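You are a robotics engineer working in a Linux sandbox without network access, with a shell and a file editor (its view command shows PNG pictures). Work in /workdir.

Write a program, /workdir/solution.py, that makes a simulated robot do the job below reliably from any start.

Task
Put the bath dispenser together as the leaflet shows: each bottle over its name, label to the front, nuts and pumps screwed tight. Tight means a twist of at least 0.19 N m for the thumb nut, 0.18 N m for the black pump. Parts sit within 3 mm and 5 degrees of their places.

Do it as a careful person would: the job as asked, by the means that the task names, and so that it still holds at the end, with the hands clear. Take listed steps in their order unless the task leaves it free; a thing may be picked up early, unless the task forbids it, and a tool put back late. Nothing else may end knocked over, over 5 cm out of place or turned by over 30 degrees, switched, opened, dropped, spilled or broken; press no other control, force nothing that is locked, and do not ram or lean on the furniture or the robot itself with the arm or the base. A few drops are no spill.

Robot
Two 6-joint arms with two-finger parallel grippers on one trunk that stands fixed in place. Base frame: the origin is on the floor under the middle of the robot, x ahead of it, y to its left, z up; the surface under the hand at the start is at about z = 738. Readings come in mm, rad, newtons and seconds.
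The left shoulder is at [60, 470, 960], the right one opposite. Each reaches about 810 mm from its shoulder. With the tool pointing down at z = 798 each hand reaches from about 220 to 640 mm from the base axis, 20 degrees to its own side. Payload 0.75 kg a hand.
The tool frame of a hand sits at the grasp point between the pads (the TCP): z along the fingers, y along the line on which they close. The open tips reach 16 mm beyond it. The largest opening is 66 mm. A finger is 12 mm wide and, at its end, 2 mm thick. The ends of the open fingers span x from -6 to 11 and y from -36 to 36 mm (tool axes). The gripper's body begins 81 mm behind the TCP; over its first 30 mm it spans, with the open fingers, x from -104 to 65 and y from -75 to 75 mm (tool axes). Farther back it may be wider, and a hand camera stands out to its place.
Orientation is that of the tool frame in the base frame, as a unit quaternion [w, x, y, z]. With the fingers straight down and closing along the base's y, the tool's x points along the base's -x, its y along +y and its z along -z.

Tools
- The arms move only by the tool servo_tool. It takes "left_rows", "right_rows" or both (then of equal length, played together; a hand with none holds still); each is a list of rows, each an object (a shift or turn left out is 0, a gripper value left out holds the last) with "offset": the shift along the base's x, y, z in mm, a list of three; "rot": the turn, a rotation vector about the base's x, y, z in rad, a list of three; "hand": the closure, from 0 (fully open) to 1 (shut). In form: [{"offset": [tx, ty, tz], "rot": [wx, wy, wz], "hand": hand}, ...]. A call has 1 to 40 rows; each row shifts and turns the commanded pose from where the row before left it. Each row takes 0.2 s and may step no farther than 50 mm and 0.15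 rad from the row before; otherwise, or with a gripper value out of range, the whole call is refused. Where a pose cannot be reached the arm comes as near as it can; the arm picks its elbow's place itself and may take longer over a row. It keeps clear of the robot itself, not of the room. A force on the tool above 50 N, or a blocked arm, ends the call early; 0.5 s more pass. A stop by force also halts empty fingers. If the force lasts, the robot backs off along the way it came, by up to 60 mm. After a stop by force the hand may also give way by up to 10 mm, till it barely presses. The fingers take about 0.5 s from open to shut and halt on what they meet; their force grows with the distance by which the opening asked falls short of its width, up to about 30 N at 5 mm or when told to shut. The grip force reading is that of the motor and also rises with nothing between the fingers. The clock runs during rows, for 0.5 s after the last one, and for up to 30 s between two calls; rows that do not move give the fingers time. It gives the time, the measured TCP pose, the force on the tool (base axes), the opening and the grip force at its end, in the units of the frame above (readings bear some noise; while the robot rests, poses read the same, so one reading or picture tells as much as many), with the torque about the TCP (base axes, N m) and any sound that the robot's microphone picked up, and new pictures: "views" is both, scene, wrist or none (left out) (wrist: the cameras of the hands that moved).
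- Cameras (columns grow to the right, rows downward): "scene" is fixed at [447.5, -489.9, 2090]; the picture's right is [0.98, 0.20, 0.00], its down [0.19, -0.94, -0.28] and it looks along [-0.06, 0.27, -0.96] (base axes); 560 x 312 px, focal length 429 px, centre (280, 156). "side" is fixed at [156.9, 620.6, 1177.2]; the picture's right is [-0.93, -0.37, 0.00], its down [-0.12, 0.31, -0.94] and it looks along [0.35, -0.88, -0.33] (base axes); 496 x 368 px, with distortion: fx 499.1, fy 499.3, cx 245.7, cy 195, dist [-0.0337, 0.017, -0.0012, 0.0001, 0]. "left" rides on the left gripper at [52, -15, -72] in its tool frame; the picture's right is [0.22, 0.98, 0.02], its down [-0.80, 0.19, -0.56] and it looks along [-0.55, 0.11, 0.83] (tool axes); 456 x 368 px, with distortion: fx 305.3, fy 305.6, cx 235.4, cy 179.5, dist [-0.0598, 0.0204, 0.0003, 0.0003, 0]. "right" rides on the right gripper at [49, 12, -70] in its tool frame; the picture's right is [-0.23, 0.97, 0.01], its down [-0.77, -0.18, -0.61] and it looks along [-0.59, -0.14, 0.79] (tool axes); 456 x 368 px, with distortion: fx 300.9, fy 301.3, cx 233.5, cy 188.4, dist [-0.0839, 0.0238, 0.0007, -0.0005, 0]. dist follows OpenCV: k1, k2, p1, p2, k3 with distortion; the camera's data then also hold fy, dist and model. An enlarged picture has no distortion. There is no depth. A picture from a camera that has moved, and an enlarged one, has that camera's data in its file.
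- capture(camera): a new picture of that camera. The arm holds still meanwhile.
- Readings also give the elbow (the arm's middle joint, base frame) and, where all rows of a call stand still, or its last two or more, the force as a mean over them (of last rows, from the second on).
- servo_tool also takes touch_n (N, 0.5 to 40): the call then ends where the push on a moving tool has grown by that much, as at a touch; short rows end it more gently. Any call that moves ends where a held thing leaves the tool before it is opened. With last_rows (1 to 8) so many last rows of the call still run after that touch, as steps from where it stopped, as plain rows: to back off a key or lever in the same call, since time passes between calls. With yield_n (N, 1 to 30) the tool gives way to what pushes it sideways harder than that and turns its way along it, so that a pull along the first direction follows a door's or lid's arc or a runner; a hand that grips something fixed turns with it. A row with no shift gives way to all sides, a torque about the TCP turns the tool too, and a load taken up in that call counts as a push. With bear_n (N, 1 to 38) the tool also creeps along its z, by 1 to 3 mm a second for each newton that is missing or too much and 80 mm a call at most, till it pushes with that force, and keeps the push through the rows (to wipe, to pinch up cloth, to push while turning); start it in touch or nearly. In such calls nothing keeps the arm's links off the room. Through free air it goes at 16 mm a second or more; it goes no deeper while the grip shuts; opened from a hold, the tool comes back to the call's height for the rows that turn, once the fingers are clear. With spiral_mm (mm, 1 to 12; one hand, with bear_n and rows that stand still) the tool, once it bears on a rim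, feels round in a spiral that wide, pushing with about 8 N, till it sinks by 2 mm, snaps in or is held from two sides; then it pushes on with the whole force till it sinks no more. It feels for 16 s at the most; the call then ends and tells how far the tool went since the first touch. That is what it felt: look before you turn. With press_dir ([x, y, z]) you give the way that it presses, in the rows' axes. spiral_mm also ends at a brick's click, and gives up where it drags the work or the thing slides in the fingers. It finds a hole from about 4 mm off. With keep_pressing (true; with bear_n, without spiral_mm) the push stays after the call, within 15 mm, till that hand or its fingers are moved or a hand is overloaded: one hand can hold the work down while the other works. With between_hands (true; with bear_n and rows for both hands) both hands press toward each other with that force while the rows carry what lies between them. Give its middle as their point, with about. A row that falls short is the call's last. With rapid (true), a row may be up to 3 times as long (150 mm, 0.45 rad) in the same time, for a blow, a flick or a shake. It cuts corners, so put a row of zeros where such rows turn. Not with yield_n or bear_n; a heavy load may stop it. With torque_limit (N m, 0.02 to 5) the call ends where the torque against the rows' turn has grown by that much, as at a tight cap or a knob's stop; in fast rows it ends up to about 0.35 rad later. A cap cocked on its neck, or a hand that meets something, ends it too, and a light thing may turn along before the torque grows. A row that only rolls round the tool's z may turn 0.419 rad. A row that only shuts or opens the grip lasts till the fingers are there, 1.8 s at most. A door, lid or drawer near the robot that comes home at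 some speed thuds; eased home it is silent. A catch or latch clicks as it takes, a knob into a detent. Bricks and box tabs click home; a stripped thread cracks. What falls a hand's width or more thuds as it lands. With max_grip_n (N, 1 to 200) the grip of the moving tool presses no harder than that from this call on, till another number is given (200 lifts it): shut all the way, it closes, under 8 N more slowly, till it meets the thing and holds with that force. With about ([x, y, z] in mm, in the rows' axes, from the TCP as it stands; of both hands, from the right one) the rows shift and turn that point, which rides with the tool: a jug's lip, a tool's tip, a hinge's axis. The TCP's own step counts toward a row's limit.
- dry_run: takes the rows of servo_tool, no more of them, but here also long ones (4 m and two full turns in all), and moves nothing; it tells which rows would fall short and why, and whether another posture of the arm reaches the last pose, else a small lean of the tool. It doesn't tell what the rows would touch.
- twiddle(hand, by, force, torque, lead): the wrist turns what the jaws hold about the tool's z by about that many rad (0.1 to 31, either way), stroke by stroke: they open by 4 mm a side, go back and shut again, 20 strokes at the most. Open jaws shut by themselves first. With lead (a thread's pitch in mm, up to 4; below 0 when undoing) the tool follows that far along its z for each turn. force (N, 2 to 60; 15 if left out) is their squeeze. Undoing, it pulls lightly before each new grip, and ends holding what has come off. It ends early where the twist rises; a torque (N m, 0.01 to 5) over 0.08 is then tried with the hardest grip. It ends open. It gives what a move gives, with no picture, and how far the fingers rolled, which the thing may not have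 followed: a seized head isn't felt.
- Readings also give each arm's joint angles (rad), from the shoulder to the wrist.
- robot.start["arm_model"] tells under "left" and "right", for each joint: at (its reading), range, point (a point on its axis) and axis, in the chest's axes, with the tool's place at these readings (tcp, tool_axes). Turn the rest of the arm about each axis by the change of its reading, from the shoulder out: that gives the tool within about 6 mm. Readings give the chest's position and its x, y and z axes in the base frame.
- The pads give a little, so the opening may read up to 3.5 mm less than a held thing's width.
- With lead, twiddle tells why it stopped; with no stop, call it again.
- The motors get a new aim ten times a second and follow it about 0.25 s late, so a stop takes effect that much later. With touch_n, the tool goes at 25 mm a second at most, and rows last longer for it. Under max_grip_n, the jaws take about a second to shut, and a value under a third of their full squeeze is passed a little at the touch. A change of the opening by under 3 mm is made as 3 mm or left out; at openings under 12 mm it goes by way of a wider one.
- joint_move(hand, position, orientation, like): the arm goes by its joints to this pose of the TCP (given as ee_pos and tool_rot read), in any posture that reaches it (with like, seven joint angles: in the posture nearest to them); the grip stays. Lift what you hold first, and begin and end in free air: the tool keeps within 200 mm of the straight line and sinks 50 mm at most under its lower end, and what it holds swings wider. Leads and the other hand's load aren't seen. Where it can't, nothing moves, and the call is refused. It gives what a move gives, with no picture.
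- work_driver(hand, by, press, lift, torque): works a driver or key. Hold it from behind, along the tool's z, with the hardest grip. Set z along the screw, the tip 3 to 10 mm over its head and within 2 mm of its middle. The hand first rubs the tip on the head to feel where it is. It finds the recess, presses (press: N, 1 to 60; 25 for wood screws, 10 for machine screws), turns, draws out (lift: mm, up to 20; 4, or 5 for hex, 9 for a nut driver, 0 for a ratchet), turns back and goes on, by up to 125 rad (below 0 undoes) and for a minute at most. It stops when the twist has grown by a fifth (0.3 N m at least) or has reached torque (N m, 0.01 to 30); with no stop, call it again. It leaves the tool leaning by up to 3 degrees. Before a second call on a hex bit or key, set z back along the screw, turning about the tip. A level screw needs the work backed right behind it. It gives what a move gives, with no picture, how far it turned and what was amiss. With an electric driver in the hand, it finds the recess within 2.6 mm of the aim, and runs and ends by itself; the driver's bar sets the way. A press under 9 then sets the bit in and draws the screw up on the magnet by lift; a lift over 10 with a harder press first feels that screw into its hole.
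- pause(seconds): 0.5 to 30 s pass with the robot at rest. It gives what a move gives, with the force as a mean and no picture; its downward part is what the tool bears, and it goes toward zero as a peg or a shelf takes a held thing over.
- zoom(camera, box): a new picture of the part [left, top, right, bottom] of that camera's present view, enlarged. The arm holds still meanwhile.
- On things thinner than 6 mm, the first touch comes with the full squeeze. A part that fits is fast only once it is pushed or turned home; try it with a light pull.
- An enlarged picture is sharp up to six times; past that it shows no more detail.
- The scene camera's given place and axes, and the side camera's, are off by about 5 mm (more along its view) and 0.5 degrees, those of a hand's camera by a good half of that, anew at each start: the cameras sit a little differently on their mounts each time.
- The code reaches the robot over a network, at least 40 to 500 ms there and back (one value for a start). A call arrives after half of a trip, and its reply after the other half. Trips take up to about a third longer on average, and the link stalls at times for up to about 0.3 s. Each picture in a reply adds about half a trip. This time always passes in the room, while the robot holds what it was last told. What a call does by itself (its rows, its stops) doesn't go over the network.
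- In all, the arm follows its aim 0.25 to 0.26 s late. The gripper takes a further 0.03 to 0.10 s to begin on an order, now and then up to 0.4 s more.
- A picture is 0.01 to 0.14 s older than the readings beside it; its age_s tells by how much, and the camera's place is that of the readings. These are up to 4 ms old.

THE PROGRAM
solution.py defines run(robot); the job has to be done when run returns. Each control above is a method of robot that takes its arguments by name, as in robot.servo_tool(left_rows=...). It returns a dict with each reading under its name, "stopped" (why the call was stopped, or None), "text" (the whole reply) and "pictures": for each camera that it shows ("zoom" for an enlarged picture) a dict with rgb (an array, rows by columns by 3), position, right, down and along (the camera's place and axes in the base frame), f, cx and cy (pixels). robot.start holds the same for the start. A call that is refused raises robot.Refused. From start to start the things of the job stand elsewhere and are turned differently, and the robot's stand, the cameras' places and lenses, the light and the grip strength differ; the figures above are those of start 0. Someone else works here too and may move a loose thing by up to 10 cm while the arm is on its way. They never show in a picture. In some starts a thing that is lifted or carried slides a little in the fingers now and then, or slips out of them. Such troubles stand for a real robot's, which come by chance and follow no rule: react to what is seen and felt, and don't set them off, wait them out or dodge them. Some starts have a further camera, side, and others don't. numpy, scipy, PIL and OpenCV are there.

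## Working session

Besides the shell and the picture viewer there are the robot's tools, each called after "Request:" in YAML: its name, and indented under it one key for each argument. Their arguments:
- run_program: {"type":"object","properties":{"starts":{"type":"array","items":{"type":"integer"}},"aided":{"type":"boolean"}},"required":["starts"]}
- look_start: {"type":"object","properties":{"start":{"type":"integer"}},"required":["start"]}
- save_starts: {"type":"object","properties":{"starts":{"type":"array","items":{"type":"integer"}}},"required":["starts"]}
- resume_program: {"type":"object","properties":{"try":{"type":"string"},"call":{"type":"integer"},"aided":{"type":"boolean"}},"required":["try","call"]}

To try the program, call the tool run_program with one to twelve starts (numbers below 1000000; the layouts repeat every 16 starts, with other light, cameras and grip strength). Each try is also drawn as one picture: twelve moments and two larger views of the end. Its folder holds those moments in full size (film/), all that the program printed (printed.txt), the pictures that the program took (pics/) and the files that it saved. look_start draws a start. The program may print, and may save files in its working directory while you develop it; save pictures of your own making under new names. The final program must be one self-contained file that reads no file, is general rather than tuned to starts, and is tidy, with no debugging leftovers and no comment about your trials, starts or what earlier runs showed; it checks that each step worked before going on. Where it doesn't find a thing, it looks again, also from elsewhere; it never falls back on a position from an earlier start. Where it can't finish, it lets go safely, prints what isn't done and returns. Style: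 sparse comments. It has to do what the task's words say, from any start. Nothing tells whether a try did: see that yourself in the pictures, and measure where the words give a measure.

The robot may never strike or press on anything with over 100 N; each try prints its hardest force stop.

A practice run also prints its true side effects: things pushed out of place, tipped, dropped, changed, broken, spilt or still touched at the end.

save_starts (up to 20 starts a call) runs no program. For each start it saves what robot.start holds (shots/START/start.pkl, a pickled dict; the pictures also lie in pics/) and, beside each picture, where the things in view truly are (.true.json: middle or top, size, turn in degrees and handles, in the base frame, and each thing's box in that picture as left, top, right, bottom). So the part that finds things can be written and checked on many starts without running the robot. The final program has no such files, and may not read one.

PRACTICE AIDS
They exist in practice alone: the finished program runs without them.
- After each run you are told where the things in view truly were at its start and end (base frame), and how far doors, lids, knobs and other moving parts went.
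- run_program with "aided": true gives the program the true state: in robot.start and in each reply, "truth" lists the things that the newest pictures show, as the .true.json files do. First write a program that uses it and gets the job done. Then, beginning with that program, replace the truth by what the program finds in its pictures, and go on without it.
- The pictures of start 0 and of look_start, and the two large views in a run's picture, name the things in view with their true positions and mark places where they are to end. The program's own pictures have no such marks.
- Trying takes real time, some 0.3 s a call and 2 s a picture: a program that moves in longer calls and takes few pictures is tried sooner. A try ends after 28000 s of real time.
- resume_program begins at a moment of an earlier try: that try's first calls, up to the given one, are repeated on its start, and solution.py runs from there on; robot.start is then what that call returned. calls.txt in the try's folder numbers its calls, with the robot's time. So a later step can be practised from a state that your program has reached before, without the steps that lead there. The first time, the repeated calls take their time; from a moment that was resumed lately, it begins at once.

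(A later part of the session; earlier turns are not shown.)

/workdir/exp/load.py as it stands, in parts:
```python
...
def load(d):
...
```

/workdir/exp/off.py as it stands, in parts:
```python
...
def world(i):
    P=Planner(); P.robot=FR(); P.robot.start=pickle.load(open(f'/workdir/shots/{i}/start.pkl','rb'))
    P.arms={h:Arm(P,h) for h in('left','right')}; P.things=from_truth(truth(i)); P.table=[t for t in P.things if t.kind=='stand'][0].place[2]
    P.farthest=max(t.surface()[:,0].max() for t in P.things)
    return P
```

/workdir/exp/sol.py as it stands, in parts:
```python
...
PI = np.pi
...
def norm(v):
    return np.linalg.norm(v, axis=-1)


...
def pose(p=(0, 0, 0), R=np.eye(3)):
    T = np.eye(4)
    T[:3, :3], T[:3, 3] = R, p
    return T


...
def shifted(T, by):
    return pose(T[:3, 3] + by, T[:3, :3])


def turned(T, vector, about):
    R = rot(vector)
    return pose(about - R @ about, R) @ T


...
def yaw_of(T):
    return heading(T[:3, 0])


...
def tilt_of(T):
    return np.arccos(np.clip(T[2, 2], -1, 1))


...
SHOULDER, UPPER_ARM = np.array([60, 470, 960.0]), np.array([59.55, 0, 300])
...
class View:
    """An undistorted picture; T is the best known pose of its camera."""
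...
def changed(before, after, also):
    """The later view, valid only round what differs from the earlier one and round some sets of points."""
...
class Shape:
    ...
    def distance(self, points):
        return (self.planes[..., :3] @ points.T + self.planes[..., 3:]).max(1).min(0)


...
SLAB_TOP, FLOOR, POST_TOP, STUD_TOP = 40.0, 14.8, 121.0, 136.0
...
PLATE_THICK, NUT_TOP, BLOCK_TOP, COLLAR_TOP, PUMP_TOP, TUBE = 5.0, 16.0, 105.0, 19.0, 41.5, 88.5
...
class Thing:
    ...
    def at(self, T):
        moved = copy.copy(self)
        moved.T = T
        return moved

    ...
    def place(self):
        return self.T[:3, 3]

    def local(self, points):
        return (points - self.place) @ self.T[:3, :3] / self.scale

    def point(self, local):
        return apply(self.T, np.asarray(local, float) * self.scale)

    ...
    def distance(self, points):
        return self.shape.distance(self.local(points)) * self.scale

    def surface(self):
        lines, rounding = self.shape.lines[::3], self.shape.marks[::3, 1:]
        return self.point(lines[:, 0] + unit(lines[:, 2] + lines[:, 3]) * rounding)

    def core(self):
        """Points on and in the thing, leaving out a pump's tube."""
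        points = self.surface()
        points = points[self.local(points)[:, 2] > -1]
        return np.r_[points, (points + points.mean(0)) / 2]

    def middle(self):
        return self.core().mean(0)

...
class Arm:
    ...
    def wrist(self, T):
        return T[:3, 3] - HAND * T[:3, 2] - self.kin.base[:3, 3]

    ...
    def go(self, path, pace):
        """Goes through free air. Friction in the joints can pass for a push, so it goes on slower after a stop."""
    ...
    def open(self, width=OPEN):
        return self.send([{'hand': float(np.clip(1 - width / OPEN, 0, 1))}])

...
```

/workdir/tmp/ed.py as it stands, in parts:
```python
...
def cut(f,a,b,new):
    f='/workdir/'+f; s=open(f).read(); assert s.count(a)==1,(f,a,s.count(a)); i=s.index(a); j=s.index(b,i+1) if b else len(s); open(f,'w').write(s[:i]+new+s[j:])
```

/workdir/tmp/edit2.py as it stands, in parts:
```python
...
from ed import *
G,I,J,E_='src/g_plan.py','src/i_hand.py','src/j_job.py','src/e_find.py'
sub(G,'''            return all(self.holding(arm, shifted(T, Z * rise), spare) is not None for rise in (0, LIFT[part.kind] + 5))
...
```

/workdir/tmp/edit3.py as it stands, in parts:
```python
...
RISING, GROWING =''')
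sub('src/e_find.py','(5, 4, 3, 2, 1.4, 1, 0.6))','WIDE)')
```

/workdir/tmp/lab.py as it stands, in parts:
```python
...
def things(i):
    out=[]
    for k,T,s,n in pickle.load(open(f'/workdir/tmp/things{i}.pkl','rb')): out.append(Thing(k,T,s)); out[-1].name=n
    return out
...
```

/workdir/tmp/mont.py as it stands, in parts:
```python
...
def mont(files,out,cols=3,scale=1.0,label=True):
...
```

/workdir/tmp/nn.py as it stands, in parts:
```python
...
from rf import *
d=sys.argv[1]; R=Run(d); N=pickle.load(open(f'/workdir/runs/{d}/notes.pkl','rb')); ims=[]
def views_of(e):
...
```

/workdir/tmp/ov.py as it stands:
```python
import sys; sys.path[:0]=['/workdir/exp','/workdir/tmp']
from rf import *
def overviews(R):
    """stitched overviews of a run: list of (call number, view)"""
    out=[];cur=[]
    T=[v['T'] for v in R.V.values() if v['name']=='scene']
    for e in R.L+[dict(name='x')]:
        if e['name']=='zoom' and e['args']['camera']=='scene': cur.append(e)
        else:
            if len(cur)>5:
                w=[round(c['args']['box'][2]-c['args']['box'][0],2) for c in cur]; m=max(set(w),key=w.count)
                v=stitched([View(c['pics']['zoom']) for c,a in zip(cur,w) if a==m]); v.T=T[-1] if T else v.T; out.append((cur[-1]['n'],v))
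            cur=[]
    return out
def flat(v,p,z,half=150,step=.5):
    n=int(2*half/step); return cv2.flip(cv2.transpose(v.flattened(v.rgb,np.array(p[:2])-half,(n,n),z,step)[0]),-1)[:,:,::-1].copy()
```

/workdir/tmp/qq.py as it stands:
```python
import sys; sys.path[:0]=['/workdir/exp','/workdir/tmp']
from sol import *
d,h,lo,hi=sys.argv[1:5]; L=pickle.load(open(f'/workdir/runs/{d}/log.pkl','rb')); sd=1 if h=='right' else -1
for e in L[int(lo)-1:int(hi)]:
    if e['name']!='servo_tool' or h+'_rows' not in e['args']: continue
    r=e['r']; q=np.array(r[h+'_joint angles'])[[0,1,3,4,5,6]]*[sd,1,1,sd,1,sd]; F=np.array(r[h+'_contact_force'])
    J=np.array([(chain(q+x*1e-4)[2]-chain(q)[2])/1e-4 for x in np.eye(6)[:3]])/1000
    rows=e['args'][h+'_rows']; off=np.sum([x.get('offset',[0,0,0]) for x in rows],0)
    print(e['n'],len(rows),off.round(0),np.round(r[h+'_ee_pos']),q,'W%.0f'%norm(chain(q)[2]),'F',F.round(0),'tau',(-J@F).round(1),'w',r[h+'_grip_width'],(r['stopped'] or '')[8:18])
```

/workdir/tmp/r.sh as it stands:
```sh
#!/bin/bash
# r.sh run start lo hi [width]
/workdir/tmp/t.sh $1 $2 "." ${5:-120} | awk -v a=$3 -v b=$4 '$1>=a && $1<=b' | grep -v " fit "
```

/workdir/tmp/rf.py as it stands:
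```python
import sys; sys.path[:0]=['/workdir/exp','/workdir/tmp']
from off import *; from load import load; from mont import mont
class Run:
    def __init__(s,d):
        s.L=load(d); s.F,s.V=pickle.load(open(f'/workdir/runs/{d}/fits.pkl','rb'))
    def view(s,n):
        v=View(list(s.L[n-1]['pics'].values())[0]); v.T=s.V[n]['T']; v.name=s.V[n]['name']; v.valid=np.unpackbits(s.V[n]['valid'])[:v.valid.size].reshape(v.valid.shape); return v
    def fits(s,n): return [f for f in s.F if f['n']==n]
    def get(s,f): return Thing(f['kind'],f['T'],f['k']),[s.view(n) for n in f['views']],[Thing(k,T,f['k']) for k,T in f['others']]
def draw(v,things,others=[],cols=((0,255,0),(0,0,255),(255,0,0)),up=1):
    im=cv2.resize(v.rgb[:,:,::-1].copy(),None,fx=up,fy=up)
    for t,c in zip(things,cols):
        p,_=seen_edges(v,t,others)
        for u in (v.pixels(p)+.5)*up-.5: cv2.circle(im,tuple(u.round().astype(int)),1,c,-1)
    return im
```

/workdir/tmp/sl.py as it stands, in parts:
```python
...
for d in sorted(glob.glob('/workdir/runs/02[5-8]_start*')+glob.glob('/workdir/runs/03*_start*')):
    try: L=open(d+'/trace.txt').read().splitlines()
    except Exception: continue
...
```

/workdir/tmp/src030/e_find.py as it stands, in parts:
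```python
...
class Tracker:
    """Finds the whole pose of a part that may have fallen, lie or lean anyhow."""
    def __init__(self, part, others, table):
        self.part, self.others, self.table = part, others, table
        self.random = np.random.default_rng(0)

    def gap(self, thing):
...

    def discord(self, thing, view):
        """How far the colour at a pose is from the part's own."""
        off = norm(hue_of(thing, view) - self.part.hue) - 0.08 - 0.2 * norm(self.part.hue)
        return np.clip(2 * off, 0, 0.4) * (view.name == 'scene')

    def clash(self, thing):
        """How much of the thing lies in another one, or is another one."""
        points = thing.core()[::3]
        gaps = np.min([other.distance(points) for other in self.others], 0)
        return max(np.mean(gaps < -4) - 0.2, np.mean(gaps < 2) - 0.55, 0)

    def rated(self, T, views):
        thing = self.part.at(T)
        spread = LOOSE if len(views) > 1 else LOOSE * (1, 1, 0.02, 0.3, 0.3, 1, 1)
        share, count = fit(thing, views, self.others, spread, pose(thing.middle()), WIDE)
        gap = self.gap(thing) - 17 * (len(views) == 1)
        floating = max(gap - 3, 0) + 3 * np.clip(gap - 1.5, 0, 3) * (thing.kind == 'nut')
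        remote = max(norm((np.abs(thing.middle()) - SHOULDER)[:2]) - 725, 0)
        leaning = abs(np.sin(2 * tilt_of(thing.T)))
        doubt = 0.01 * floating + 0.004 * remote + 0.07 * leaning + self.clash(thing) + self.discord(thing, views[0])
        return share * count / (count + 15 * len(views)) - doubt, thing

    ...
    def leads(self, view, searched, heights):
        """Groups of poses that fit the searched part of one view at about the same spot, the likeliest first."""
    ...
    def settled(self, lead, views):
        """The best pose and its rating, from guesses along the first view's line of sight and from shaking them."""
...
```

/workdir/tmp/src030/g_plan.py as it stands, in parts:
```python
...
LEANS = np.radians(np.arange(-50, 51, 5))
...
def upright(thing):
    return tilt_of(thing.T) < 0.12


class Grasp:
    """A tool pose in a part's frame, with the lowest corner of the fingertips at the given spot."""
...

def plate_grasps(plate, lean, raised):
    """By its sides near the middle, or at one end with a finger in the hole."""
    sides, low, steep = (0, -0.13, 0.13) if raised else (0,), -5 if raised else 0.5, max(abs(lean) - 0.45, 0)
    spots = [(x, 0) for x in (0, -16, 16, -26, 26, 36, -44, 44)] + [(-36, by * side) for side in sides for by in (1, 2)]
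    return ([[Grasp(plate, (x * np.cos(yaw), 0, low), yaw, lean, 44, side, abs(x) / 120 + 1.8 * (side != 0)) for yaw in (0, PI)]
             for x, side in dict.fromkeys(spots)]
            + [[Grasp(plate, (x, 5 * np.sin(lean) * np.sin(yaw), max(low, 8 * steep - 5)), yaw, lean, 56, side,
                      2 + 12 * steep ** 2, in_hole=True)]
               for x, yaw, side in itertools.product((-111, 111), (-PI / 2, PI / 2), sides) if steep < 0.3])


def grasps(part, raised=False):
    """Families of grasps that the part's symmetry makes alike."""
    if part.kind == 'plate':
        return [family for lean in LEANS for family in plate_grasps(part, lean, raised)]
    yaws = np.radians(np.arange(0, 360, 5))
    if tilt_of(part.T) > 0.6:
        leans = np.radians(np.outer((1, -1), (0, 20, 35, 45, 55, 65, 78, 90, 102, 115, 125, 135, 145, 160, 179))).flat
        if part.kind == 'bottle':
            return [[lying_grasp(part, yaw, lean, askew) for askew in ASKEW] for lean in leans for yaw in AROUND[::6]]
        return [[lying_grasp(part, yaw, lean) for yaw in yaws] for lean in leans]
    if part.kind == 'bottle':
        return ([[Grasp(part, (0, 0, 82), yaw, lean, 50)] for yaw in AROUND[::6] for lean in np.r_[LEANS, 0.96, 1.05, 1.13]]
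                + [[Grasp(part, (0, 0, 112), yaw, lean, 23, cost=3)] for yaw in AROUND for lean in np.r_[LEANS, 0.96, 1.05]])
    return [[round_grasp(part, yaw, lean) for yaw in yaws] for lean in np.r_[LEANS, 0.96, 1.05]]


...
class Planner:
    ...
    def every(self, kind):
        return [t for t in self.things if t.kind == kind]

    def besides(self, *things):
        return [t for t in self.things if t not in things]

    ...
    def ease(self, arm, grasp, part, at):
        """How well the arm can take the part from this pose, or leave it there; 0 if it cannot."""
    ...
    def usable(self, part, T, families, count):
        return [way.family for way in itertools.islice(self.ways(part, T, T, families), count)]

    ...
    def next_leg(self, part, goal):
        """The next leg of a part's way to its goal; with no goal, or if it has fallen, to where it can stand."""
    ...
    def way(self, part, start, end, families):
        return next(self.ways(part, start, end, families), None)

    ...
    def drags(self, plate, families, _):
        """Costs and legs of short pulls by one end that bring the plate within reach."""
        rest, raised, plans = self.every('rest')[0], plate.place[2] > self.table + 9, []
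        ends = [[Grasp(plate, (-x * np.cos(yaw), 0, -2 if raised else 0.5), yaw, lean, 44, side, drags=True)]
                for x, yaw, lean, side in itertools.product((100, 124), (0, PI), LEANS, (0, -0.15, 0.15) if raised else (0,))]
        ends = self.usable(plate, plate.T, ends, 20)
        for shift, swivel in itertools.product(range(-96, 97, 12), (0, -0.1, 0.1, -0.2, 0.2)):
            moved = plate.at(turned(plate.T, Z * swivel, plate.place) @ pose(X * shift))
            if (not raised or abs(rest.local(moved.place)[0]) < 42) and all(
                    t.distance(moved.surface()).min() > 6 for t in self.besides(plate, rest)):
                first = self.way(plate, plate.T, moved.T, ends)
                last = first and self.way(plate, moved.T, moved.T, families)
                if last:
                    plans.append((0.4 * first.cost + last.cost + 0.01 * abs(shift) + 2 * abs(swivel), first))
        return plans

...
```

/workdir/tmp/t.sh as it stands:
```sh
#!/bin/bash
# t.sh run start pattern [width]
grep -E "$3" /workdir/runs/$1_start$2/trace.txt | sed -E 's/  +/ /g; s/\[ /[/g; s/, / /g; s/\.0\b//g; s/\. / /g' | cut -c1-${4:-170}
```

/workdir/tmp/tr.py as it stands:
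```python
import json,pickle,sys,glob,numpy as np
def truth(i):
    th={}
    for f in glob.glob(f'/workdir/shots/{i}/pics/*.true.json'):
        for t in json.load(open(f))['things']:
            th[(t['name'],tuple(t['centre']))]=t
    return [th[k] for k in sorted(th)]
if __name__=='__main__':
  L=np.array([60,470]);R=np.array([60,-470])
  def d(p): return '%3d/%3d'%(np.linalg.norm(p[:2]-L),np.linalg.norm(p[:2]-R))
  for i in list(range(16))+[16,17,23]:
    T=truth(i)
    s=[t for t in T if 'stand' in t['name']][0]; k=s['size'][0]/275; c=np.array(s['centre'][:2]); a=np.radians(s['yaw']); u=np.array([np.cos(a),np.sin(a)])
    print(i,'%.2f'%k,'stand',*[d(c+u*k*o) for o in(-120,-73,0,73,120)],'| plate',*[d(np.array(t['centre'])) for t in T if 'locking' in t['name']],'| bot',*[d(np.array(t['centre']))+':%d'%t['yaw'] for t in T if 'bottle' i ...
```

```bash
cd /workdir && cat tmp/rs3.py; echo ----; cat tmp/rs4.py; echo ---; cat exp/off.py; ls runs/*/notes.pkl
```

```text
import sys; sys.path[:0]=['/workdir/exp','/workdir/tmp']
from ov import *
R=Run('026_start56'); O=overviews(R); print([n for n,_ in O])
v=[v for n,v in O if n>346][0]; ref=[v for n,v in O if n<346][-1]
N=pickle.load(open('/workdir/runs/026_start56/notes.pkl','rb'))[0]
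o=[Thing(*t) for t in N['others']]; t=Thing('plate',N['T'],N['k']); f=R.fits(339)[0]; t0=Thing('plate',f['T'],N['k']); 
print(N['hue'],hue_of(t0,v),hue_of(t0,ref),hue_of(t0.at(shifted(t0.T,np.array([-13,-11,0]))),v))
im=draw(v,[t,t0],o); u=v.pixels(t0.place).astype(int)
cv2.imwrite('/workdir/tmp/m.png',np.hstack([i[max(u[1]-300,0):,max(u[0]-330,0):][:600,:560] for i in (ref.rgb[:,:,::-1],im)]))
pickle.dump((v,ref,N,t0.T),open('/workdir/tmp/rs3.pkl','wb'))
----
import sys; sys.path[:0]=['/workdir/exp','/workdir/tmp']
from ov import *
v,ref,N,T0=pickle.load(open('/workdir/tmp/rs3.pkl','rb')); o=[Thing(*t) for t in N['others']]; table=o[0].place[2]
p=Thing('plate',T0,N['k']); p.hue=N['hue']; tr=Tracker(p,o,table)
true=shifted(T0,np.array([-6,-8,0]))
def show(T,views):
    r,t=tr.rated(T,views); s=fit(t.at(t.T),views,o,LOOSE/100,None,(.6,)); print('%.2f'%r,t.middle().round(),round(np.degrees(tilt_of(t.T))),'share %.2f n %d clash %.2f gap %.1f'%(*s,tr.clash(t),tr.gap(t)))
show(true,[v])
for T in N['lead'][:16]: show(T,[v])
R=Run('026_start56'); vs=[v]
for n,name,T,valid in N['views'][1:]:
    w=View(list(R.L[n-1]['pics'].values())[0]); w.T=T; w.name=name; w.valid=np.unpackbits(valid)[:w.valid.size].reshape(w.valid.shape); vs.append(w)
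print('3 views'); show(true,vs); show(N['T'],vs)
S=changed(ref,v,[p.surface()]); F=Finder(S,table)
for z in 0,12: print([(round(s,2),t.middle().round()) for s,t in F.search(fallen(p,table+z,0),3)])
print('---'); t0=time.time()
for S,h in (S,(0,12,40,80,120)),:
  for lead in itertools.islice(tr.leads(v,S,h),2):
    r,T=tr.settled(lead,vs); print(len(lead),lead[0].middle().round(),round(r,2),p.at(T).middle().round(),round(np.degrees(tilt_of(T))),round(time.time()-t0))
---
import sys; sys.path[:0]=['/workdir/exp','/workdir/tmp']
from sol import *
from tr import truth
def from_truth(tr):
    out=[]; k=[t for t in tr if 'stand' in t['name']][0]['size'][0]/280
    for t in tr:
        kind=t['name'].split()[-1]
        if kind not in SHAPES: continue
        a=np.radians(t['yaw']); T=pose(np.r_[t['centre'][:2],t['foot_top_z'][0]],rot(Z*a))
        if kind=='pump': T=T@pose([0,7.8*k,TUBE*k],rot(-Z*PI/2))
        if kind=='block': T=T@pose(R=rot(Z*PI/2))
        if kind=='rest': T[2,3]=t['foot_top_z'][1]
        o=Thing(kind,T,k if kind!='rest' else t['size'][0]/114); o.name=t['name']; out.append(o)
    if not any(t.kind=='block' for t in out):
        p=np.array([t.place for t in out if t.kind=='pump']); out.append(Thing('block',pose(p.mean(0)-Z*k*BLOCK_TOP,rot(Z*heading(p[2]-p[0]))),k)); out[-1].name='block'
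    if not any(t.kind=='rest' for t in out): out.append(Thing('rest',[t for t in out if t.kind=='plate'][0].T,1.05))
    return out
class FR: pass
def world(i):
    P=Planner(); P.robot=FR(); P.robot.start=pickle.load(open(f'/workdir/shots/{i}/start.pkl','rb'))
    P.arms={h:Arm(P,h) for h in('left','right')}; P.things=from_truth(truth(i)); P.table=[t for t in P.things if t.kind=='stand'][0].place[2]
    P.farthest=max(t.surface()[:,0].max() for t in P.things)
    return P
runs/022_start11/notes.pkl
runs/022_start14/notes.pkl
runs/022_start15/notes.pkl
runs/022_start2/notes.pkl
runs/022_start21/notes.pkl
runs/022_start28/notes.pkl
runs/022_start4/notes.pkl
runs/022_start6/notes.pkl
runs/023_start34/notes.pkl
runs/023_start36/notes.pkl
runs/023_start38/notes.pkl
runs/023_start39/notes.pkl
runs/023_start43/notes.pkl
runs/023_start47/notes.pkl
runs/025_start36/notes.pkl
runs/025_start38/notes.pkl
runs/025_start43/notes.pkl
runs/025_start45/notes.pkl
runs/025_start47/notes.pkl
runs/025_start51/notes.pkl
runs/025_start53/notes.pkl
runs/025_start55/notes.pkl
runs/026_start49/notes.pkl
runs/026_start50/notes.pkl
runs/026_start56/notes.pkl
runs/026_start58/notes.pkl
runs/027_start66/notes.pkl
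runs/027_start71/notes.pkl
runs/028_start1001/notes.pkl
runs/028_start1003/notes.pkl
runs/028_start1006/notes.pkl
runs/028_start1007/notes.pkl
runs/029_start1003/notes.pkl
runs/029_start1006/notes.pkl
runs/029_start82/notes.pkl
runs/029_start83/notes.pkl
runs/029_start84/notes.pkl
runs/029_start85/notes.pkl
runs/029_start86/notes.pkl
runs/029_start87/notes.pkl
runs/030_start1012/notes.pkl
runs/030_start1013/notes.pkl
runs/030_start1014/notes.pkl
runs/030_start1015/notes.pkl
runs/030_start1017/notes.pkl
runs/030_start1022/notes.pkl
```

```bash
cd /workdir && cat > tmp/tb.py <<'EOF'
import sys,glob; sys.path[:0]=['/workdir/exp','/workdir/tmp']
from rf import *
def over(t,o,table):
    p=t.surface(); g=np.min([p[:,2]-table]+[x.distance(p) for x in o],0); S=np.concatenate([x.surface() for x in o]); m=max(g.min(),0)+3
    b=np.r_[p[g<m],S[t.distance(S)<m]]
    return -cv2.pointPolygonTest(cv2.convexHull(b[:,:2].astype(np.float32)),tuple(t.middle()[:2]),True)
rows=[]
for f in sorted(glob.glob('/workdir/runs/0*/notes.pkl')):
    d=f.split('/')[-2]
    if d<'023': continue
    rat={int(l.split()[0]):float(l.split()[4]) for l in open(f.replace('notes.pkl','trace.txt')) if ' REFOUND ' in l}
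    for e in pickle.load(open(f,'rb')):
        o=[Thing(*x) for x in e['others']]; t=Thing(e['kind'],e['T'],e['k']); tr=e['truth']
        ok='?' if not tr else 'Y' if norm(tr['centre']-t.middle())<(50 if t.kind=='pump' else 15) and abs(np.sin(np.radians(tr['tilt'])-tilt_of(t.T)))<.2 else 'N'
        rows.append((t.kind,ok,rat.get(e['n'],0),round(over(t,o,o[0].place[2]),1),round(np.degrees(tilt_of(t.T))),d,e['n']))
for k,g in itertools.groupby(sorted(rows),key=lambda r:r[:2]):
    print(k,' '.join('%.2f/%.0f/%d'%r[2:5] for r in g if r[2]>.3))
EOF
python3 tmp/tb.py | cut -c1-1500
```

```text
('bottle', '?') 0.56/-20/0 0.57/-20/0 0.60/-18/0 0.63/-18/0 0.67/-18/0
('bottle', 'N') 0.31/-20/85 0.32/-17/9 0.37/-21/87 0.37/-20/87 0.37/-15/86 0.39/-20/89 0.41/-4/86 0.44/-20/90 0.44/-20/90 0.44/-20/90 0.44/16/79 0.45/-20/90 0.45/-20/90 0.46/-20/90 0.53/-20/91 0.54/-12/90
('bottle', 'Y') 0.41/-19/91 0.43/-19/91 0.44/-19/90 0.44/-19/90 0.44/-19/90 0.47/-19/0 0.51/-19/0 0.51/-18/0 0.53/-19/91 0.54/-19/0 0.54/-19/0 0.55/-20/0 0.55/-19/90 0.56/-19/0 0.56/-19/90 0.57/-19/90 0.57/-19/90 0.58/-19/0 0.58/-19/90 0.59/-19/0 0.59/-19/0 0.59/-18/0 0.60/-19/0 0.60/-19/0 0.60/-19/90 0.61/-19/0 0.61/-19/90 0.62/-24/90 0.62/-19/90 0.63/-19/0 0.63/-19/90 0.64/-24/90 0.64/-24/90 0.64/-18/0 0.65/-19/0 0.66/-24/90 0.66/-24/90 0.66/-24/90 0.66/-19/0 0.68/-24/90 0.74/-18/0 0.74/-18/0
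('nut', '?') 0.34/9/91 0.34/9/91 0.35/4/90 0.35/4/90 0.35/4/90 0.44/-12/180 0.44/-12/180 0.44/-12/180 0.45/-12/180 0.46/-7/0 0.46/-7/0 0.46/-7/0 0.52/-7/0 0.54/-12/180 0.55/-12/180 0.55/-7/0 0.56/-7/0 0.57/-7/0 0.57/-7/0 0.61/-7/0 0.62/-7/0 0.62/-7/0 0.63/-7/0 0.65/-7/0 0.65/-6/0 0.66/-7/0 0.67/-7/0 0.75/-6/0
('nut', 'N') 0.34/5/113
('nut', 'Y') 0.35/-6/0 0.36/-6/0 0.38/-6/0 0.42/-6/0 0.49/-7/0 0.59/-12/180 0.63/-7/0 0.64/-7/0 0.66/-6/0 0.66/-6/0 0.66/-6/0 0.69/-7/0 0.69/-7/0 0.70/-7/0 0.70/-7/0 0.74/-6/0
('plate', '?') 0.31/76/60 0.31/97/61 0.32/15/90 0.33/4/70 0.33/18/33 0.33/77/58 0.34/53/89 0.34/96/54 0.35/-21/5 0.35/86/73 0.36/54/73 0.36/64/73 0.36/86/73 0.36/116/67 0.37/53/73 0.37/84/73 0.37/100/71 0.37/114/73 0.38/52/73 0.38/66/73 0.38/78/73 0.39/77/73 0.39/86/37 0.41/111/73 0.42/80/73 0.47/102/72 0.48/93/78 0.48/102/79 0.49/1/80 0.49/4/75 0.49/112/82 0.49/116/74 0.50/3/74 0.51/113/77 0.52/110/77 0.53/115/80 0.54/72/77 0.58/-26/0 0.58/114/78 0.59/-20/0 0.62/-20/0 0.63/-20/0 0.63/-19/13 0.65/-18/0
('plate', 'N') 0.37/56/47 0.38/54/46 0.38/62/44 0.39/58/41 0.40/63/38 0.40/65/39 0.40/65/39 0.40/71/39 0.41/60/50 0.44/62/42 0.44/65/44
('plate', 'Y') 0.48/-21/0 0.50/-21/0 0.54/-23/1 0.55/-22/1 0.56/-22/0 0.57/-22/3 0.57/-21/0 0.58/-21/0 0.58/-20/3 0.59/-21/1 0.61/-21/0 0.62/-19/13 0.69/-14/0
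('pump', '?') 0.35/-8/0 0.56/-11/97 0.60/-11/97 0.60/-11/97 0.60/-10/97 0.60/-10/97 0.60/-10/97 0.60/-10/97 0.60/-10/98 0.60/-8/97 0.60/-8/97 0.61/-11/97 0.61/-11/97 0.61/-11/97 0.61/-10/97 0.61/-8/97 0.61/-8/97 0.62/-11/97 0.62/-10/97
('pump', 'N') 0.31/11/15 0.31/11/15 0.31/28/15 0.31/53/33 0.31/53/33 0.33/-13/103 0.33/1/162 0.33/7/4 0.33/9/81 0.33/13/10 0.33/13/10 0.33/18/89 0.33/21/87 0.33/93/64 0.34/-5/4 0.34/-4/33 0.34/3/4 0.35/-3/0 0.35/15/110 0.35/15/110 0.36/-10/104 0.36/-10/104 0.36/-10/104 0.36/-10/15 0.36/-9/98 0.36/2/160 0.36/6/103 0.36/6/103 0.36/8/95 0.36/8/95 0.36/75/83 0.36/75/83 0.37/42/25 0.37/42/25 0.37/69/44 0.37/73/47 0.38/2/89 0.38/11/118 0.38/11/118 0.39/-11/46 0.39/-11/175 0.39/1/0 0.39/8/86 0.40/-5/103 0.40/-5/103 0.40/4/161 0.40/11/118 0.40/12/113 0.40/12/113 0.40/12/113 0.40/47/31 0.41/-6/90 0.41/-4/108 0.41/-4/108 0.41/-4/108 0.41/7/148 0.42/8/148 0.42/68/42 0.42/68/42 0.43/-10/2 0.43/-10/2 0.43/8/146 0.44/90/67 0.47/-9/80 0.47/-9/80 0.48/14/72
('pump', 'Y') 0.32/1/0 0.32/6/3 0.32/6/3 0.33/4/4 0.33/4/4 0.33/4/4 0.33/7/4 0.33/7/4 0.33/13/7 0.33/13/7 0.33/14/8 0.33/14/8 0.36/-14/3 0.37/-8/96 0.37/-7/97 0.38/-7/101 0.38/-7/98 0.38/-7/98 0.38/-6/97 0.47/-14/0 0.47/-9/180 0.47/-9/180 0.47/-9/180 0.49/-14/0 0.49/-14/0 0.49/-14/0 0.49/-14/0 0.49/-13/0 0.49/-13/0 0.49/-13/0 0.51/-14/0 0.51/-14/0 0.52/-10/98 0.53/-5/92 0.53/1/0 0.53/3/0 0.55/-9/0 0.55/-8/98 0.56/-14/0 0.56/-10/98 0.56/-9/0 0.56/-5/97 0.56/-0/0 0.57/1/0 0.58/-7/97 0.58/-6/98 0.58/1/0 0.59/-9/180 0.59/-9/180 0.59/-9/180 0.59/-9/180 0.59/-9/180 0.59/-9/180 0.59/-9/180 0.59/-9/180 0.59/-9/180 0.59/-4/98 0.60/-11/98 0.60/-9/180 0.60/-9/180 0.60/-8/0 0.60/-8/97 0.60/-7/0 0.61/-3/98 0.62/-7/0 0.62/-4/92 0.63/0/0 0.63/0/0 0.63/1/0 0.64/-13/0 0.64/-6/98 0.64/-4/97 0.64/0/0 0.64/1/0 0.65/-11/98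 0.65/-8/0 0.65/-7/0 0.66/-8/0 0.66/-8/97 0.66/-8/98 0.67/-8/97 0.67/-7/91 0.69/-4/99 0.70/-13/0
```

```bash
cd /workdir && cat > /tmp/e3.py <<'EOF'
import sys; sys.path[:0]=['/workdir/tmp']
from ed import *
cut('src/e_find.py', "        self.random = np.random.default_rng(0)\n", "    def discord(", '''        self.props, self.random = np.concatenate([other.surface() for other in others]), np.random.default_rng(0)

    def gaps(self, points):
        return np.min([points[:, 2] - self.table] + [other.distance(points) for other in self.others], 0)

    def gap(self, thing):
        """How far the thing floats over all that could bear it, or lies in the table."""
        points = thing.surface()
        return max(self.table - points[:, 2].min(), self.gaps(points).min(), 0)

    def overhang(self, thing, slack):
        """How far the thing's middle lies outside of the points at which it is borne."""
        points = thing.surface()
        borne = np.r_[points[self.gaps(points) < slack], self.props[thing.distance(self.props) < slack]]
        return -cv2.pointPolygonTest(cv2.convexHull(borne[:, :2].astype(np.float32)), thing.middle()[:2].tolist(), True)

''')
cut('src/e_find.py', "        gap = self.gap(thing) - 17", "        return share * count /", '''        gap, slack = self.gap(thing), 3 if len(views) > 1 else 20
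        floating = max(gap - slack, 0) + 3 * np.clip(gap - slack + 1.5, 0, 3) * (thing.kind == 'nut')
        toppling = np.clip(self.overhang(thing, gap + slack) - 4, 0, 60)
        remote = max(norm((np.abs(thing.core()) - SHOULDER)[:, :2]).min() - 705, 0)
        leaning = abs(np.sin(2 * tilt_of(thing.T)))
        doubt = 0.01 * floating + 0.004 * (toppling + remote) + 0.07 * leaning + self.clash(thing) + self.discord(thing, views[0])
''')
EOF
python3 /tmp/e3.py && python3 build.py - && cat > tmp/rs5.py <<'EOF'
# replay the first seek of a run: rs5.py dir note-call
import sys; sys.path[:0]=['/workdir/exp','/workdir/tmp']
from ov import *
d,n0=sys.argv[1],int(sys.argv[2]); R=Run(d); R.L=R.L[:n0+1]; O=overviews(R); v,ref=O[-1][1],O[-2][1]
N=[e for e in pickle.load(open(f'/workdir/runs/{d}/notes.pkl','rb')) if e['n']==n0][0]
o=[Thing(*t) for t in N['others']]; f=[f for f in R.F if f['n']<O[-1][0] and f['kind']==N['kind']][-1]
p=Thing(N['kind'],f['T'],N['k']); p.hue=N['hue']; tr=Tracker(p,o,o[0].place[2]); vs=[v]
for n,name,T,valid in N['views'][1:]:
    w=View(list(R.L[n-1]['pics'].values())[0]); w.T=T; w.name=name; w.valid=np.unpackbits(valid)[:w.valid.size].reshape(w.valid.shape); vs.append(w)
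t0=time.time(); print(d,n0,'was',p.at(N['T']).middle().round(),round(np.degrees(tilt_of(N['T']))),N['truth'] and (N['truth']['centre'],N['truth']['tilt']))
for lead in itertools.islice(tr.leads(v,changed(ref,v,[p.surface()]),(0,12,40,80,120)),1):
    r,T=tr.settled(lead,vs); print('  ',len(lead),[(t.middle().round(),round(np.degrees(tilt_of(t.T)))) for t in lead[:2]],'->',round(r,2),p.at(T).middle().round(),round(np.degrees(tilt_of(T))),round(time.time()-t0))
pickle.dump((T,N['k'],N['others']),open('/workdir/tmp/rs5.pkl','wb'))
mont([draw(w,[p.at(T)],o) for w in vs[1:]],'/workdir/tmp/m.png',4,0.8)
EOF
python3 tmp/rs5.py 030_start1015 431
```

```text
030_start1015 431 was [651.  52. 849.] 73 None
   62 [(array([698.,  56., 758.]), 51), (array([658.,  75., 758.]), 40)] -> 0.53 [699.  55. 751.] 16 75
```

View /workdir/tmp/m.png

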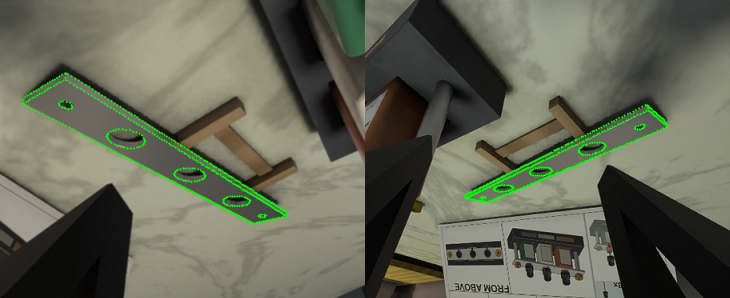

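```bash
cd /workdir && cp tmp/rs5.pkl tmp/p1015.pkl && cat > /tmp/e4.py <<'EOF'
import sys; sys.path[:0]=['/workdir/tmp']
from ed import *
cut('src/g_plan.py', "def plate_grasps(", "def grasps(", '''def hole_grasps(plate, lean, sides, low, **options):
    """At either end, with one finger as deep in the hole as its slant lets it go."""
    low, steep = max(low, PLATE_THICK - 13.5 * np.tan(1.21 - abs(lean))), max(abs(lean) - 0.45, 0)
    return [[Grasp(plate, (x, 6 * np.sin(lean) * np.sin(yaw), low), yaw, lean, 56, side, 2 + 12 * steep ** 2, True, **options)]
            for x, yaw, side in itertools.product((-111, 111), (-PI / 2, PI / 2), sides)]


def plate_grasps(plate, lean, raised):
    """By its sides near the middle, or at one end."""
    sides, low = (0, -0.13, 0.13) if raised else (0,), -5 if raised else 0.5
    spots = [(x, 0) for x in (0, -16, 16, -26, 26, 36, -44, 44)] + [(-36, by * side) for side in sides for by in (1, 2)]
    return ([[Grasp(plate, (x * np.cos(yaw), 0, low), yaw, lean, 44, side, abs(x) / 120 + 1.8 * (side != 0)) for yaw in (0, PI)]
             for x, side in dict.fromkeys(spots)] + hole_grasps(plate, lean, sides * (abs(lean) < 0.75), low))


def pulling_grasps(plate, raised):
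    """Grasps at the plate's ends that would not carry it."""
    sides, low = (0, -0.15, 0.15) if raised else (0,), -2 if raised else 0.5
    return ([[Grasp(plate, (-x * np.cos(yaw), 0, low), yaw, lean, 44, side, drags=True)]
             for x, yaw, lean, side in itertools.product((100, 124), (0, PI), LEANS, sides)]
            + [family for lean in np.radians((45, 50, 55)) for family in hole_grasps(plate, lean, sides, low, drags=True)])


''')
cut('src/g_plan.py', "        rest, raised, plans = self.every('rest')[0]", "                first = self.way(plate, plate.T, moved.T, ends)", '''        rest, plans = self.every('rest')[0], []
        on_rest = upright(plate) and rest.distance(plate.surface()).min() < 3 and plate.place[2] > self.table + 9
        ends = self.usable(plate, plate.T, pulling_grasps(plate, plate.place[2] > self.table + 5), 20)
        for shift, swivel in itertools.product(range(-96, 97, 12), (0, -0.1, 0.1, -0.2, 0.2)):
            moved = plate.at(turned(plate.T, Z * swivel, plate.place) @ pose(X * shift))
            if (not on_rest or abs(rest.local(moved.place)[0]) < 42) and all(
                    t.distance(moved.surface()).min() > 6 for t in self.besides(plate, rest)):
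''')
EOF
python3 /tmp/e4.py && python3 build.py - && cat > tmp/pl2.py <<'EOF'
import sys; sys.path[:0]=['/workdir/exp','/workdir/tmp']
from off import *
T,k,o=pickle.load(open('/workdir/tmp/p1015.pkl','rb')); P=world(7); t=Thing('plate',T,k); P.things=[Thing(*x) for x in o]+[t]; P.table=P.things[0].place[2]; S=P.things[0]; P.farthest=t.surface()[:,0].max()
print(T.round(2),P.table)
for leg in range(4):
    t0=time.time()
    try: w=P.next_leg(t,pose(S.point((0,0,POST_TOP)),S.T[:3,:3]))
    except Failed as e:
        print(e); P.margin=2.5
        for f in pulling_grasps(t,True):
            for a in P.arms.values():
                W=norm(a.wrist(t.T@f[0].T))
                if W<620: print(a.name,f[0].in_hole,round(np.degrees(f[0].lean)),f[0].T[2,1].round(2),W.round(),P.ease(a,f[0],t,t.T))
        break
    print(w.arm.name,np.degrees(w.grasp.lean),w.grasp.in_hole,w.grasp.lift,w.end[:3,3].round(),np.degrees(yaw_of(w.end)).round(),P.margin,time.time()-t0); t.T=w.end
    if t.place[2]>850: break
EOF
python3 tmp/pl2.py
```

```text
[[ -0.04  -0.96   0.28 697.68]
 [  1.    -0.04  -0.    55.32]
 [  0.01   0.28   0.96 748.76]
 [  0.     0.     0.     1.  ]] 741.1550763026293Traceback (most recent call last):
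  File "/workdir/tmp/pl2.py", line 7, in <module>
    try: w=P.next_leg(t,pose(S.point((0,0,POST_TOP)),S.T[:3,:3]))
           ~~~~~~~~~~^^^^^^^^^^^^^^^^^^^^^^^^^^^^^^^^^^^^^^^^^^^^
  File "/workdir/exp/sol.py", line 1443, in next_leg
    families = grasps(part, part.place[2] > self.table + 9)
  File "/workdir/exp/sol.py", line 1269, in grasps
    return [family for lean in LEANS for family in plate_grasps(part, lean, raised)]
                                                   ~~~~~~~~~~~~^^^^^^^^^^^^^^^^^^^^
  File "/workdir/exp/sol.py", line 1255, in plate_grasps
    for x, side in dict.fromkeys(spots)] + hole_grasps(plate, lean, sides * (abs(lean) < 0.75), low))
                                                                    ~~~~~~^~~~~~~~~~~~~~~~~~~~
TypeError: can't multiply sequence by non-int of type 'numpy.bool'
```

```bash
cd /workdir && sed -i 's/sides \* (abs(lean) < 0.75), low/sides if abs(lean) < 0.75 else (), low/' src/g_plan.py && python3 build.py - && python3 tmp/pl2.py
```

```text
[[ -0.04  -0.96   0.28 697.68]
 [  1.    -0.04  -0.    55.32]
 [  0.01   0.28   0.96 748.76]
 [  0.     0.     0.     1.  ]] 741.1550763026293
the plate is out of reach
left True 45 -0.11 607.0 0.0
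left True 50 0.0 610.0 0.0
left True 50 -0.1 594.0 0.0
left True 55 0.0 598.0 0.0
left True 55 -0.09 583.0 0.0
left True 55 0.09 618.0 0.0
```

```bash
cd /workdir && cat > tmp/pl3.py <<'EOF'
import sys; sys.path[:0]=['/workdir/exp','/workdir/tmp']
from off import *
for i in map(int,sys.argv[1:]):
  for mode in 'lean','flat':
    P=world(i); K=P.every; S=K('stand')[0]; t=K('plate')[0]; at=lambda *p: pose(S.point(p),S.T[:3,:3])
    for b,x in zip(K('bottle'),(-72,0,72)): b.T=at(x,0,FLOOR)
    out=t.T[:3,1]*np.sign(t.T[0,1]); T=shifted(t.T,out*(46 if mode=='lean' else 62)); T[2,3]=P.table+(7.5 if mode=='lean' else 0)
    t.T=turned(T,np.cross(Z,out)*.28*(mode=='lean'),T[:3,3]); P.farthest=t.surface()[:,0].max(); s=[]; p0=t.place.round()
    for leg in range(4):
        try: w=P.next_leg(t,at(0,0,POST_TOP))
        except Failed as e: s.append('FAIL'); break
        s.append('%s%d%s%s'%(w.arm.name[0],round(np.degrees(w.grasp.lean)),'h'*w.grasp.in_hole,'D%d'%norm(w.end[:3,3]-t.place)*(w.grasp.lift==0))); t.T=w.end
        if t.place[2]>830: break
    print(i,mode,p0,*s,flush=True)
EOF
(python3 tmp/pl3.py 2 7 11 0 4 > tmp/o1.txt &  python3 tmp/pl3.py 6 10 15 9 3 > tmp/o2.txt; wait); cat tmp/o1.txt tmp/o2.txt
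```

```text
2 lean [713. -66. 748.] FAIL
2 flat [729. -63. 741.] FAIL
7 lean [700.  78. 750.] FAIL
7 flat [716.  75. 742.] FAIL
11 lean [675. -95. 742.] r40D48 r30h l0 r20
11 flat [ 691. -100.  734.] r40D35 r25h r20
0 lean [ 639. -144.  746.] r25h l0 r0
0 flat [ 655. -148.  738.] r10h r0
4 lean [657.  24. 754.] l50D84 l20h l25
4 flat [672.  29. 746.] l45D71 l35
6 lean [689. -48. 750.] FAIL
6 flat [705. -45. 743.] FAIL
10 lean [662.  40. 740.] l50hD95 l35h l25
10 flat [678.  40. 732.] FAIL
15 lean [654.  48. 746.] l50hD72 l30h l20
15 flat [670.  48. 738.] FAIL
9 lean [ 673. -206.  752.] r45hD0 r40h r20
9 flat [ 688. -211.  745.] FAIL
3 lean [646. -69. 756.] r40h l0 r-5
3 flat [661. -74. 749.] r30h r-5
```

```bash
cd /workdir && for s in 1014 1017 1013 1012 1022; do echo == $s; tmp/t.sh 030 $s 'TROUBLE|REFUGE|REFOUND|MISS|STAND TURNS|SCREWED' 150; done; for s in runs/030_start*; do echo $s $(grep -c 'PECK.*False' $s/trace.txt) $(grep -c 'PECK' $s/trace.txt) $(grep -c 'force on the tool' $s/trace.txt) $(grep -c MISS $s/trace.txt); done
```

```text
== 1014
290 495 TROUBLE in carry the bottle slid through the fingers
302 510 TROUBLE the bottle slid through the fingers
323 574 REFOUND bottle 0.67 3 [336.29 -11.7 810.3 ] 0 1.12
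404 766 TROUBLE something is under the hand
426 836 REFOUND plate 0.65 3 [651 -51.51 756.67] 0 1.27
705 1424 SCREWED nut 1 7.22 [-122.33 0.05 125.78]
989 1967 SCREWED nut 1.97 7.25 [122.97 0.69 125.35]
1127 2297 SCREWED pump 1 2.13 [-71.87 0.03 132.78]
1309 2760 SCREWED pump 1 2.16 [1.48 0.41 132.16]
1511 3191 SCREWED pump 1 2.16 [72.88 -0.24 132.13]
== 1017
298 419 TROUBLE in carry the bottle slid through the fingers
304 429 TROUBLE something is under the hand
328 489 REFOUND bottle 0.57 3 [305.7 -20.42 820.19] 0 1.66
713 1082 SCREWED nut 1 6.28 [-122.27 -0.19 125.78]
851 1334 SCREWED nut 1 6.16 [122.24 0.07 125.78]
1022 1684 SCREWED pump 1 1.81 [-73.19 -1.23 132.09]
1156 1950 SCREWED pump 1 1.75 [-0.44 -0.25 131.89]
1274 2151 SCREWED pump 1 1.77 [72.44 -0.72 132.04]
== 1013
141 248 TROUBLE in carry the bottle slid through the fingers
153 261 TROUBLE the bottle slid through the fingers
173 320 REFOUND bottle 0.6 3 [305.39 -27.46 812.22] 0 1.5
611 1037 SCREWED nut 1.81 5.05 [-122.34 -0.07 125.98]
740 1289 SCREWED nut 1 4.93 [122.79 -0.21 126.14]
899 1595 SCREWED pump 1 1.83 [-72.15 0.17 132.54]
1012 1841 SCREWED pump 1 1.91 [-0.52 -0.25 132.62]
1136 2083 SCREWED pump 1 1.82 [72.25 0.15 132.67]
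== 1012
374 661 TROUBLE in carry the plate slipped out of the fingers
374 661 TROUBLE the plate slipped out of the fingers
396 731 REFOUND plate 0.58 3 [604.59 47.19 760.06] 0 1.06
623 1174 SCREWED nut 1 5.48 [-122.52 0.03 125.9 ]
769 1475 SCREWED nut 1 5.55 [122.28 0.35 125.9 ]
970 1968 SCREWED pump 1 2.01 [-72.3 -0.37 132.45]
1137 2341 SCREWED pump 1 2.02 [-0.47 0.15 132.22]
1272 2643 SCREWED pump 1 2.01 [71.98 0.36 132.24]
== 1022
417 711 TROUBLE in carry the plate slipped out of the fingers
417 711 TROUBLE the plate slipped out of the fingers
440 773 REFOUND plate 0.63 3 [456.7 -71.4 737.19] 0 0.06
446 817 REFOUND nut 0.65 3 [403.04 -223.58 742.22] 0 0.37
489 919 TROUBLE in carry the plate slipped out of the fingers
489 919 TROUBLE the plate slipped out of the fingers
513 990 REFOUND plate 0.62 3 [394.95 0.49 737.21] 0 0.08
846 1569 SCREWED nut 1 5.44 [-122.2 0.65 125.58]
978 1849 SCREWED nut 1 5.41 [122.86 0.15 125.82]
1174 2248 SCREWED pump 1 1.86 [-71.86 0.02 132.38]
1312 2528 SCREWED pump 1 1.72 [0.71 0.09 132.14]
1419 2750 SCREWED pump 1 1.66 [72.94 0.36 132.19]
runs/030_start1010 0 13 0 0
runs/030_start1011 1 14 0 0
runs/030_start1012 3 16 0 0
runs/030_start1013 0 13 0 0
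runs/030_start1014 4 17 0 0
runs/030_start1015 0 3 0 0
runs/030_start1016 1 14 0 0
runs/030_start1017 0 13 0 0
runs/030_start1019 0 13 0 0
runs/030_start1022 0 13 0 0
```

```bash
cd /workdir && tmp/r.sh 030 1014 392 405 150 | grep -v '  fit\|check'; echo; tmp/r.sh 030 1014 426 440 150 | grep -v '  fit\|check'; echo; tmp/r.sh 030 1017 288 306 150 | grep -v '  fit\|check\|label'; python3 tmp/qq.py 030_start1014 right 400 406 | cut -c1-160;  python3 tmp/qq.py 030_start1014 left 400 406 | cut -c1-160
```

```text
394 751 locate plate 0.65 [0.1 -0.1 0 -0 0 0.2]
397 754 locate plate 0.66 [-0.1 -0 0 -0 0 -0 ]
397 754 settle 5.2 -3.9
398 757 settle 0.7 0.2
398 757 settle 5.5 -13.8
399 759 settle 2.8 -3.7
400 760 settle 2.3 -2.5
401 761 settle 2.4 -2.8
402 763 settle 0.9 -3.2
403 764 settle 0.9 -3.2
404 766 settle 2.2 -3.2
404 766 TROUBLE something is under the hand
405 766 spy pic#188 []

426 836 REFOUND plate 0.65 3 [651 -51.51 756.67] 0 1.27
426 836 TRUE None
426 836 LEG plate right lean 35 w 53.12 [-105.28 -2.72 2.09] [650.8 -51.34 753.85] [334.79 15.15 743.33] tilt [0 0.] margin 2.5
431 881 locate plate 0.67 [0.2 -0.1 0.1 0 0 0.2]
434 885 locate plate 0.66 [-0.1 -0 0.1 0 0 -0 ]
434 885 settle 4.1 -4.8
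435 887 settle 1.5 -1.2
435 887 settle 2.9 -15.2
436 889 settle 0.3 1.8
437 890 settle 1.5 -2.1
438 892 settle 0.5 0.9
439 894 gripped plate 52.5 53.12 [0.4 0.3 0.2 -0.3 -0.2 0.1]

288 408 locate bottle 0.73 [0.1 -0.5 0.1 -0 0 -0.2]
291 410 locate bottle 0.57 [-0 0.5 0.1 -0 0 -0.1]
291 410 settle 2.1 -13.2
292 411 settle 0.4 -1.3
292 411 settle 0.5 -9.3
293 412 settle 0.4 1.1
294 414 gripped bottle 51.1 53.18 [0.2 -0.4 1.2 -0.1 0.1 0 ]
295 416 WEIGHT 2.28 6.14 38.34
297 416 locate bottle 0.78 [0.1 -0.2 1.3 0 0.2 0 ]
297 416 LOW 22
298 419 !! stopped in row 8 (right hand): the held thing left the tool; the commanded pose is now the measured one | 
298 419 TROUBLE in carry the bottle slid through the fingers
298 419 LOW 6
301 422 locate bottle 0.51 [-48.3 0 13 -0 32.7 -0 ]
303 422 locate bottle 0.66 [22.3 -1.7 -6.2 -0.8 -10.4 -0.2]
303 422 settle 16.2 -24.2
304 429 settle 9.1 -25.6
304 429 TROUBLE something is under the hand
305 429 spy pic#140 []
305 429 LOW None
400 2 [-4. -3. -5.] [ 660. -156.  766.] [ 0.6   1.11  0.9  -0.73  0.66 -2.25] W569 F [2. 3. 6.] tau [-0.7  3.3  1.9] w 65.5 
401 2 [ 1.  4. 12.] [ 660. -156.  767.] [ 0.61  1.1   0.9  -0.73  0.66 -2.26] W569 F [12.  7. -4.] tau [ 0.7 -1.9  0.6] w 65.8 
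402 2 [-1.  1.  3.] [ 658. -156.  767.] [ 0.61  1.1   0.91 -0.73  0.67 -2.26] W568 F [18. 13. -4.] tau [-0.3 -1.5  1.6] w 65.8 
403 2 [ -5.  -3. -26.] [ 658. -156.  767.] [ 0.61  1.1   0.92 -0.74  0.65 -2.26] W567 F [-5. -3. 13.] tau [-0.1  7.2  2.8] w 65.2 
404 2 [1. 1. 0.] [ 659. -155.  767.] [ 0.61  1.1   0.9  -0.74  0.66 -2.26] W569 F [-14. -11.  14.] tau [0.5 7.4 1.6] w 65.2 
406 2 [ 4.  2. 15.] [ 659. -155.  767.] [ 0.61  1.1   0.9  -0.74  0.66 -2.26] W569 F [8. 5. 2.] tau [0.1 1.4 1.7] w 65.2 
```

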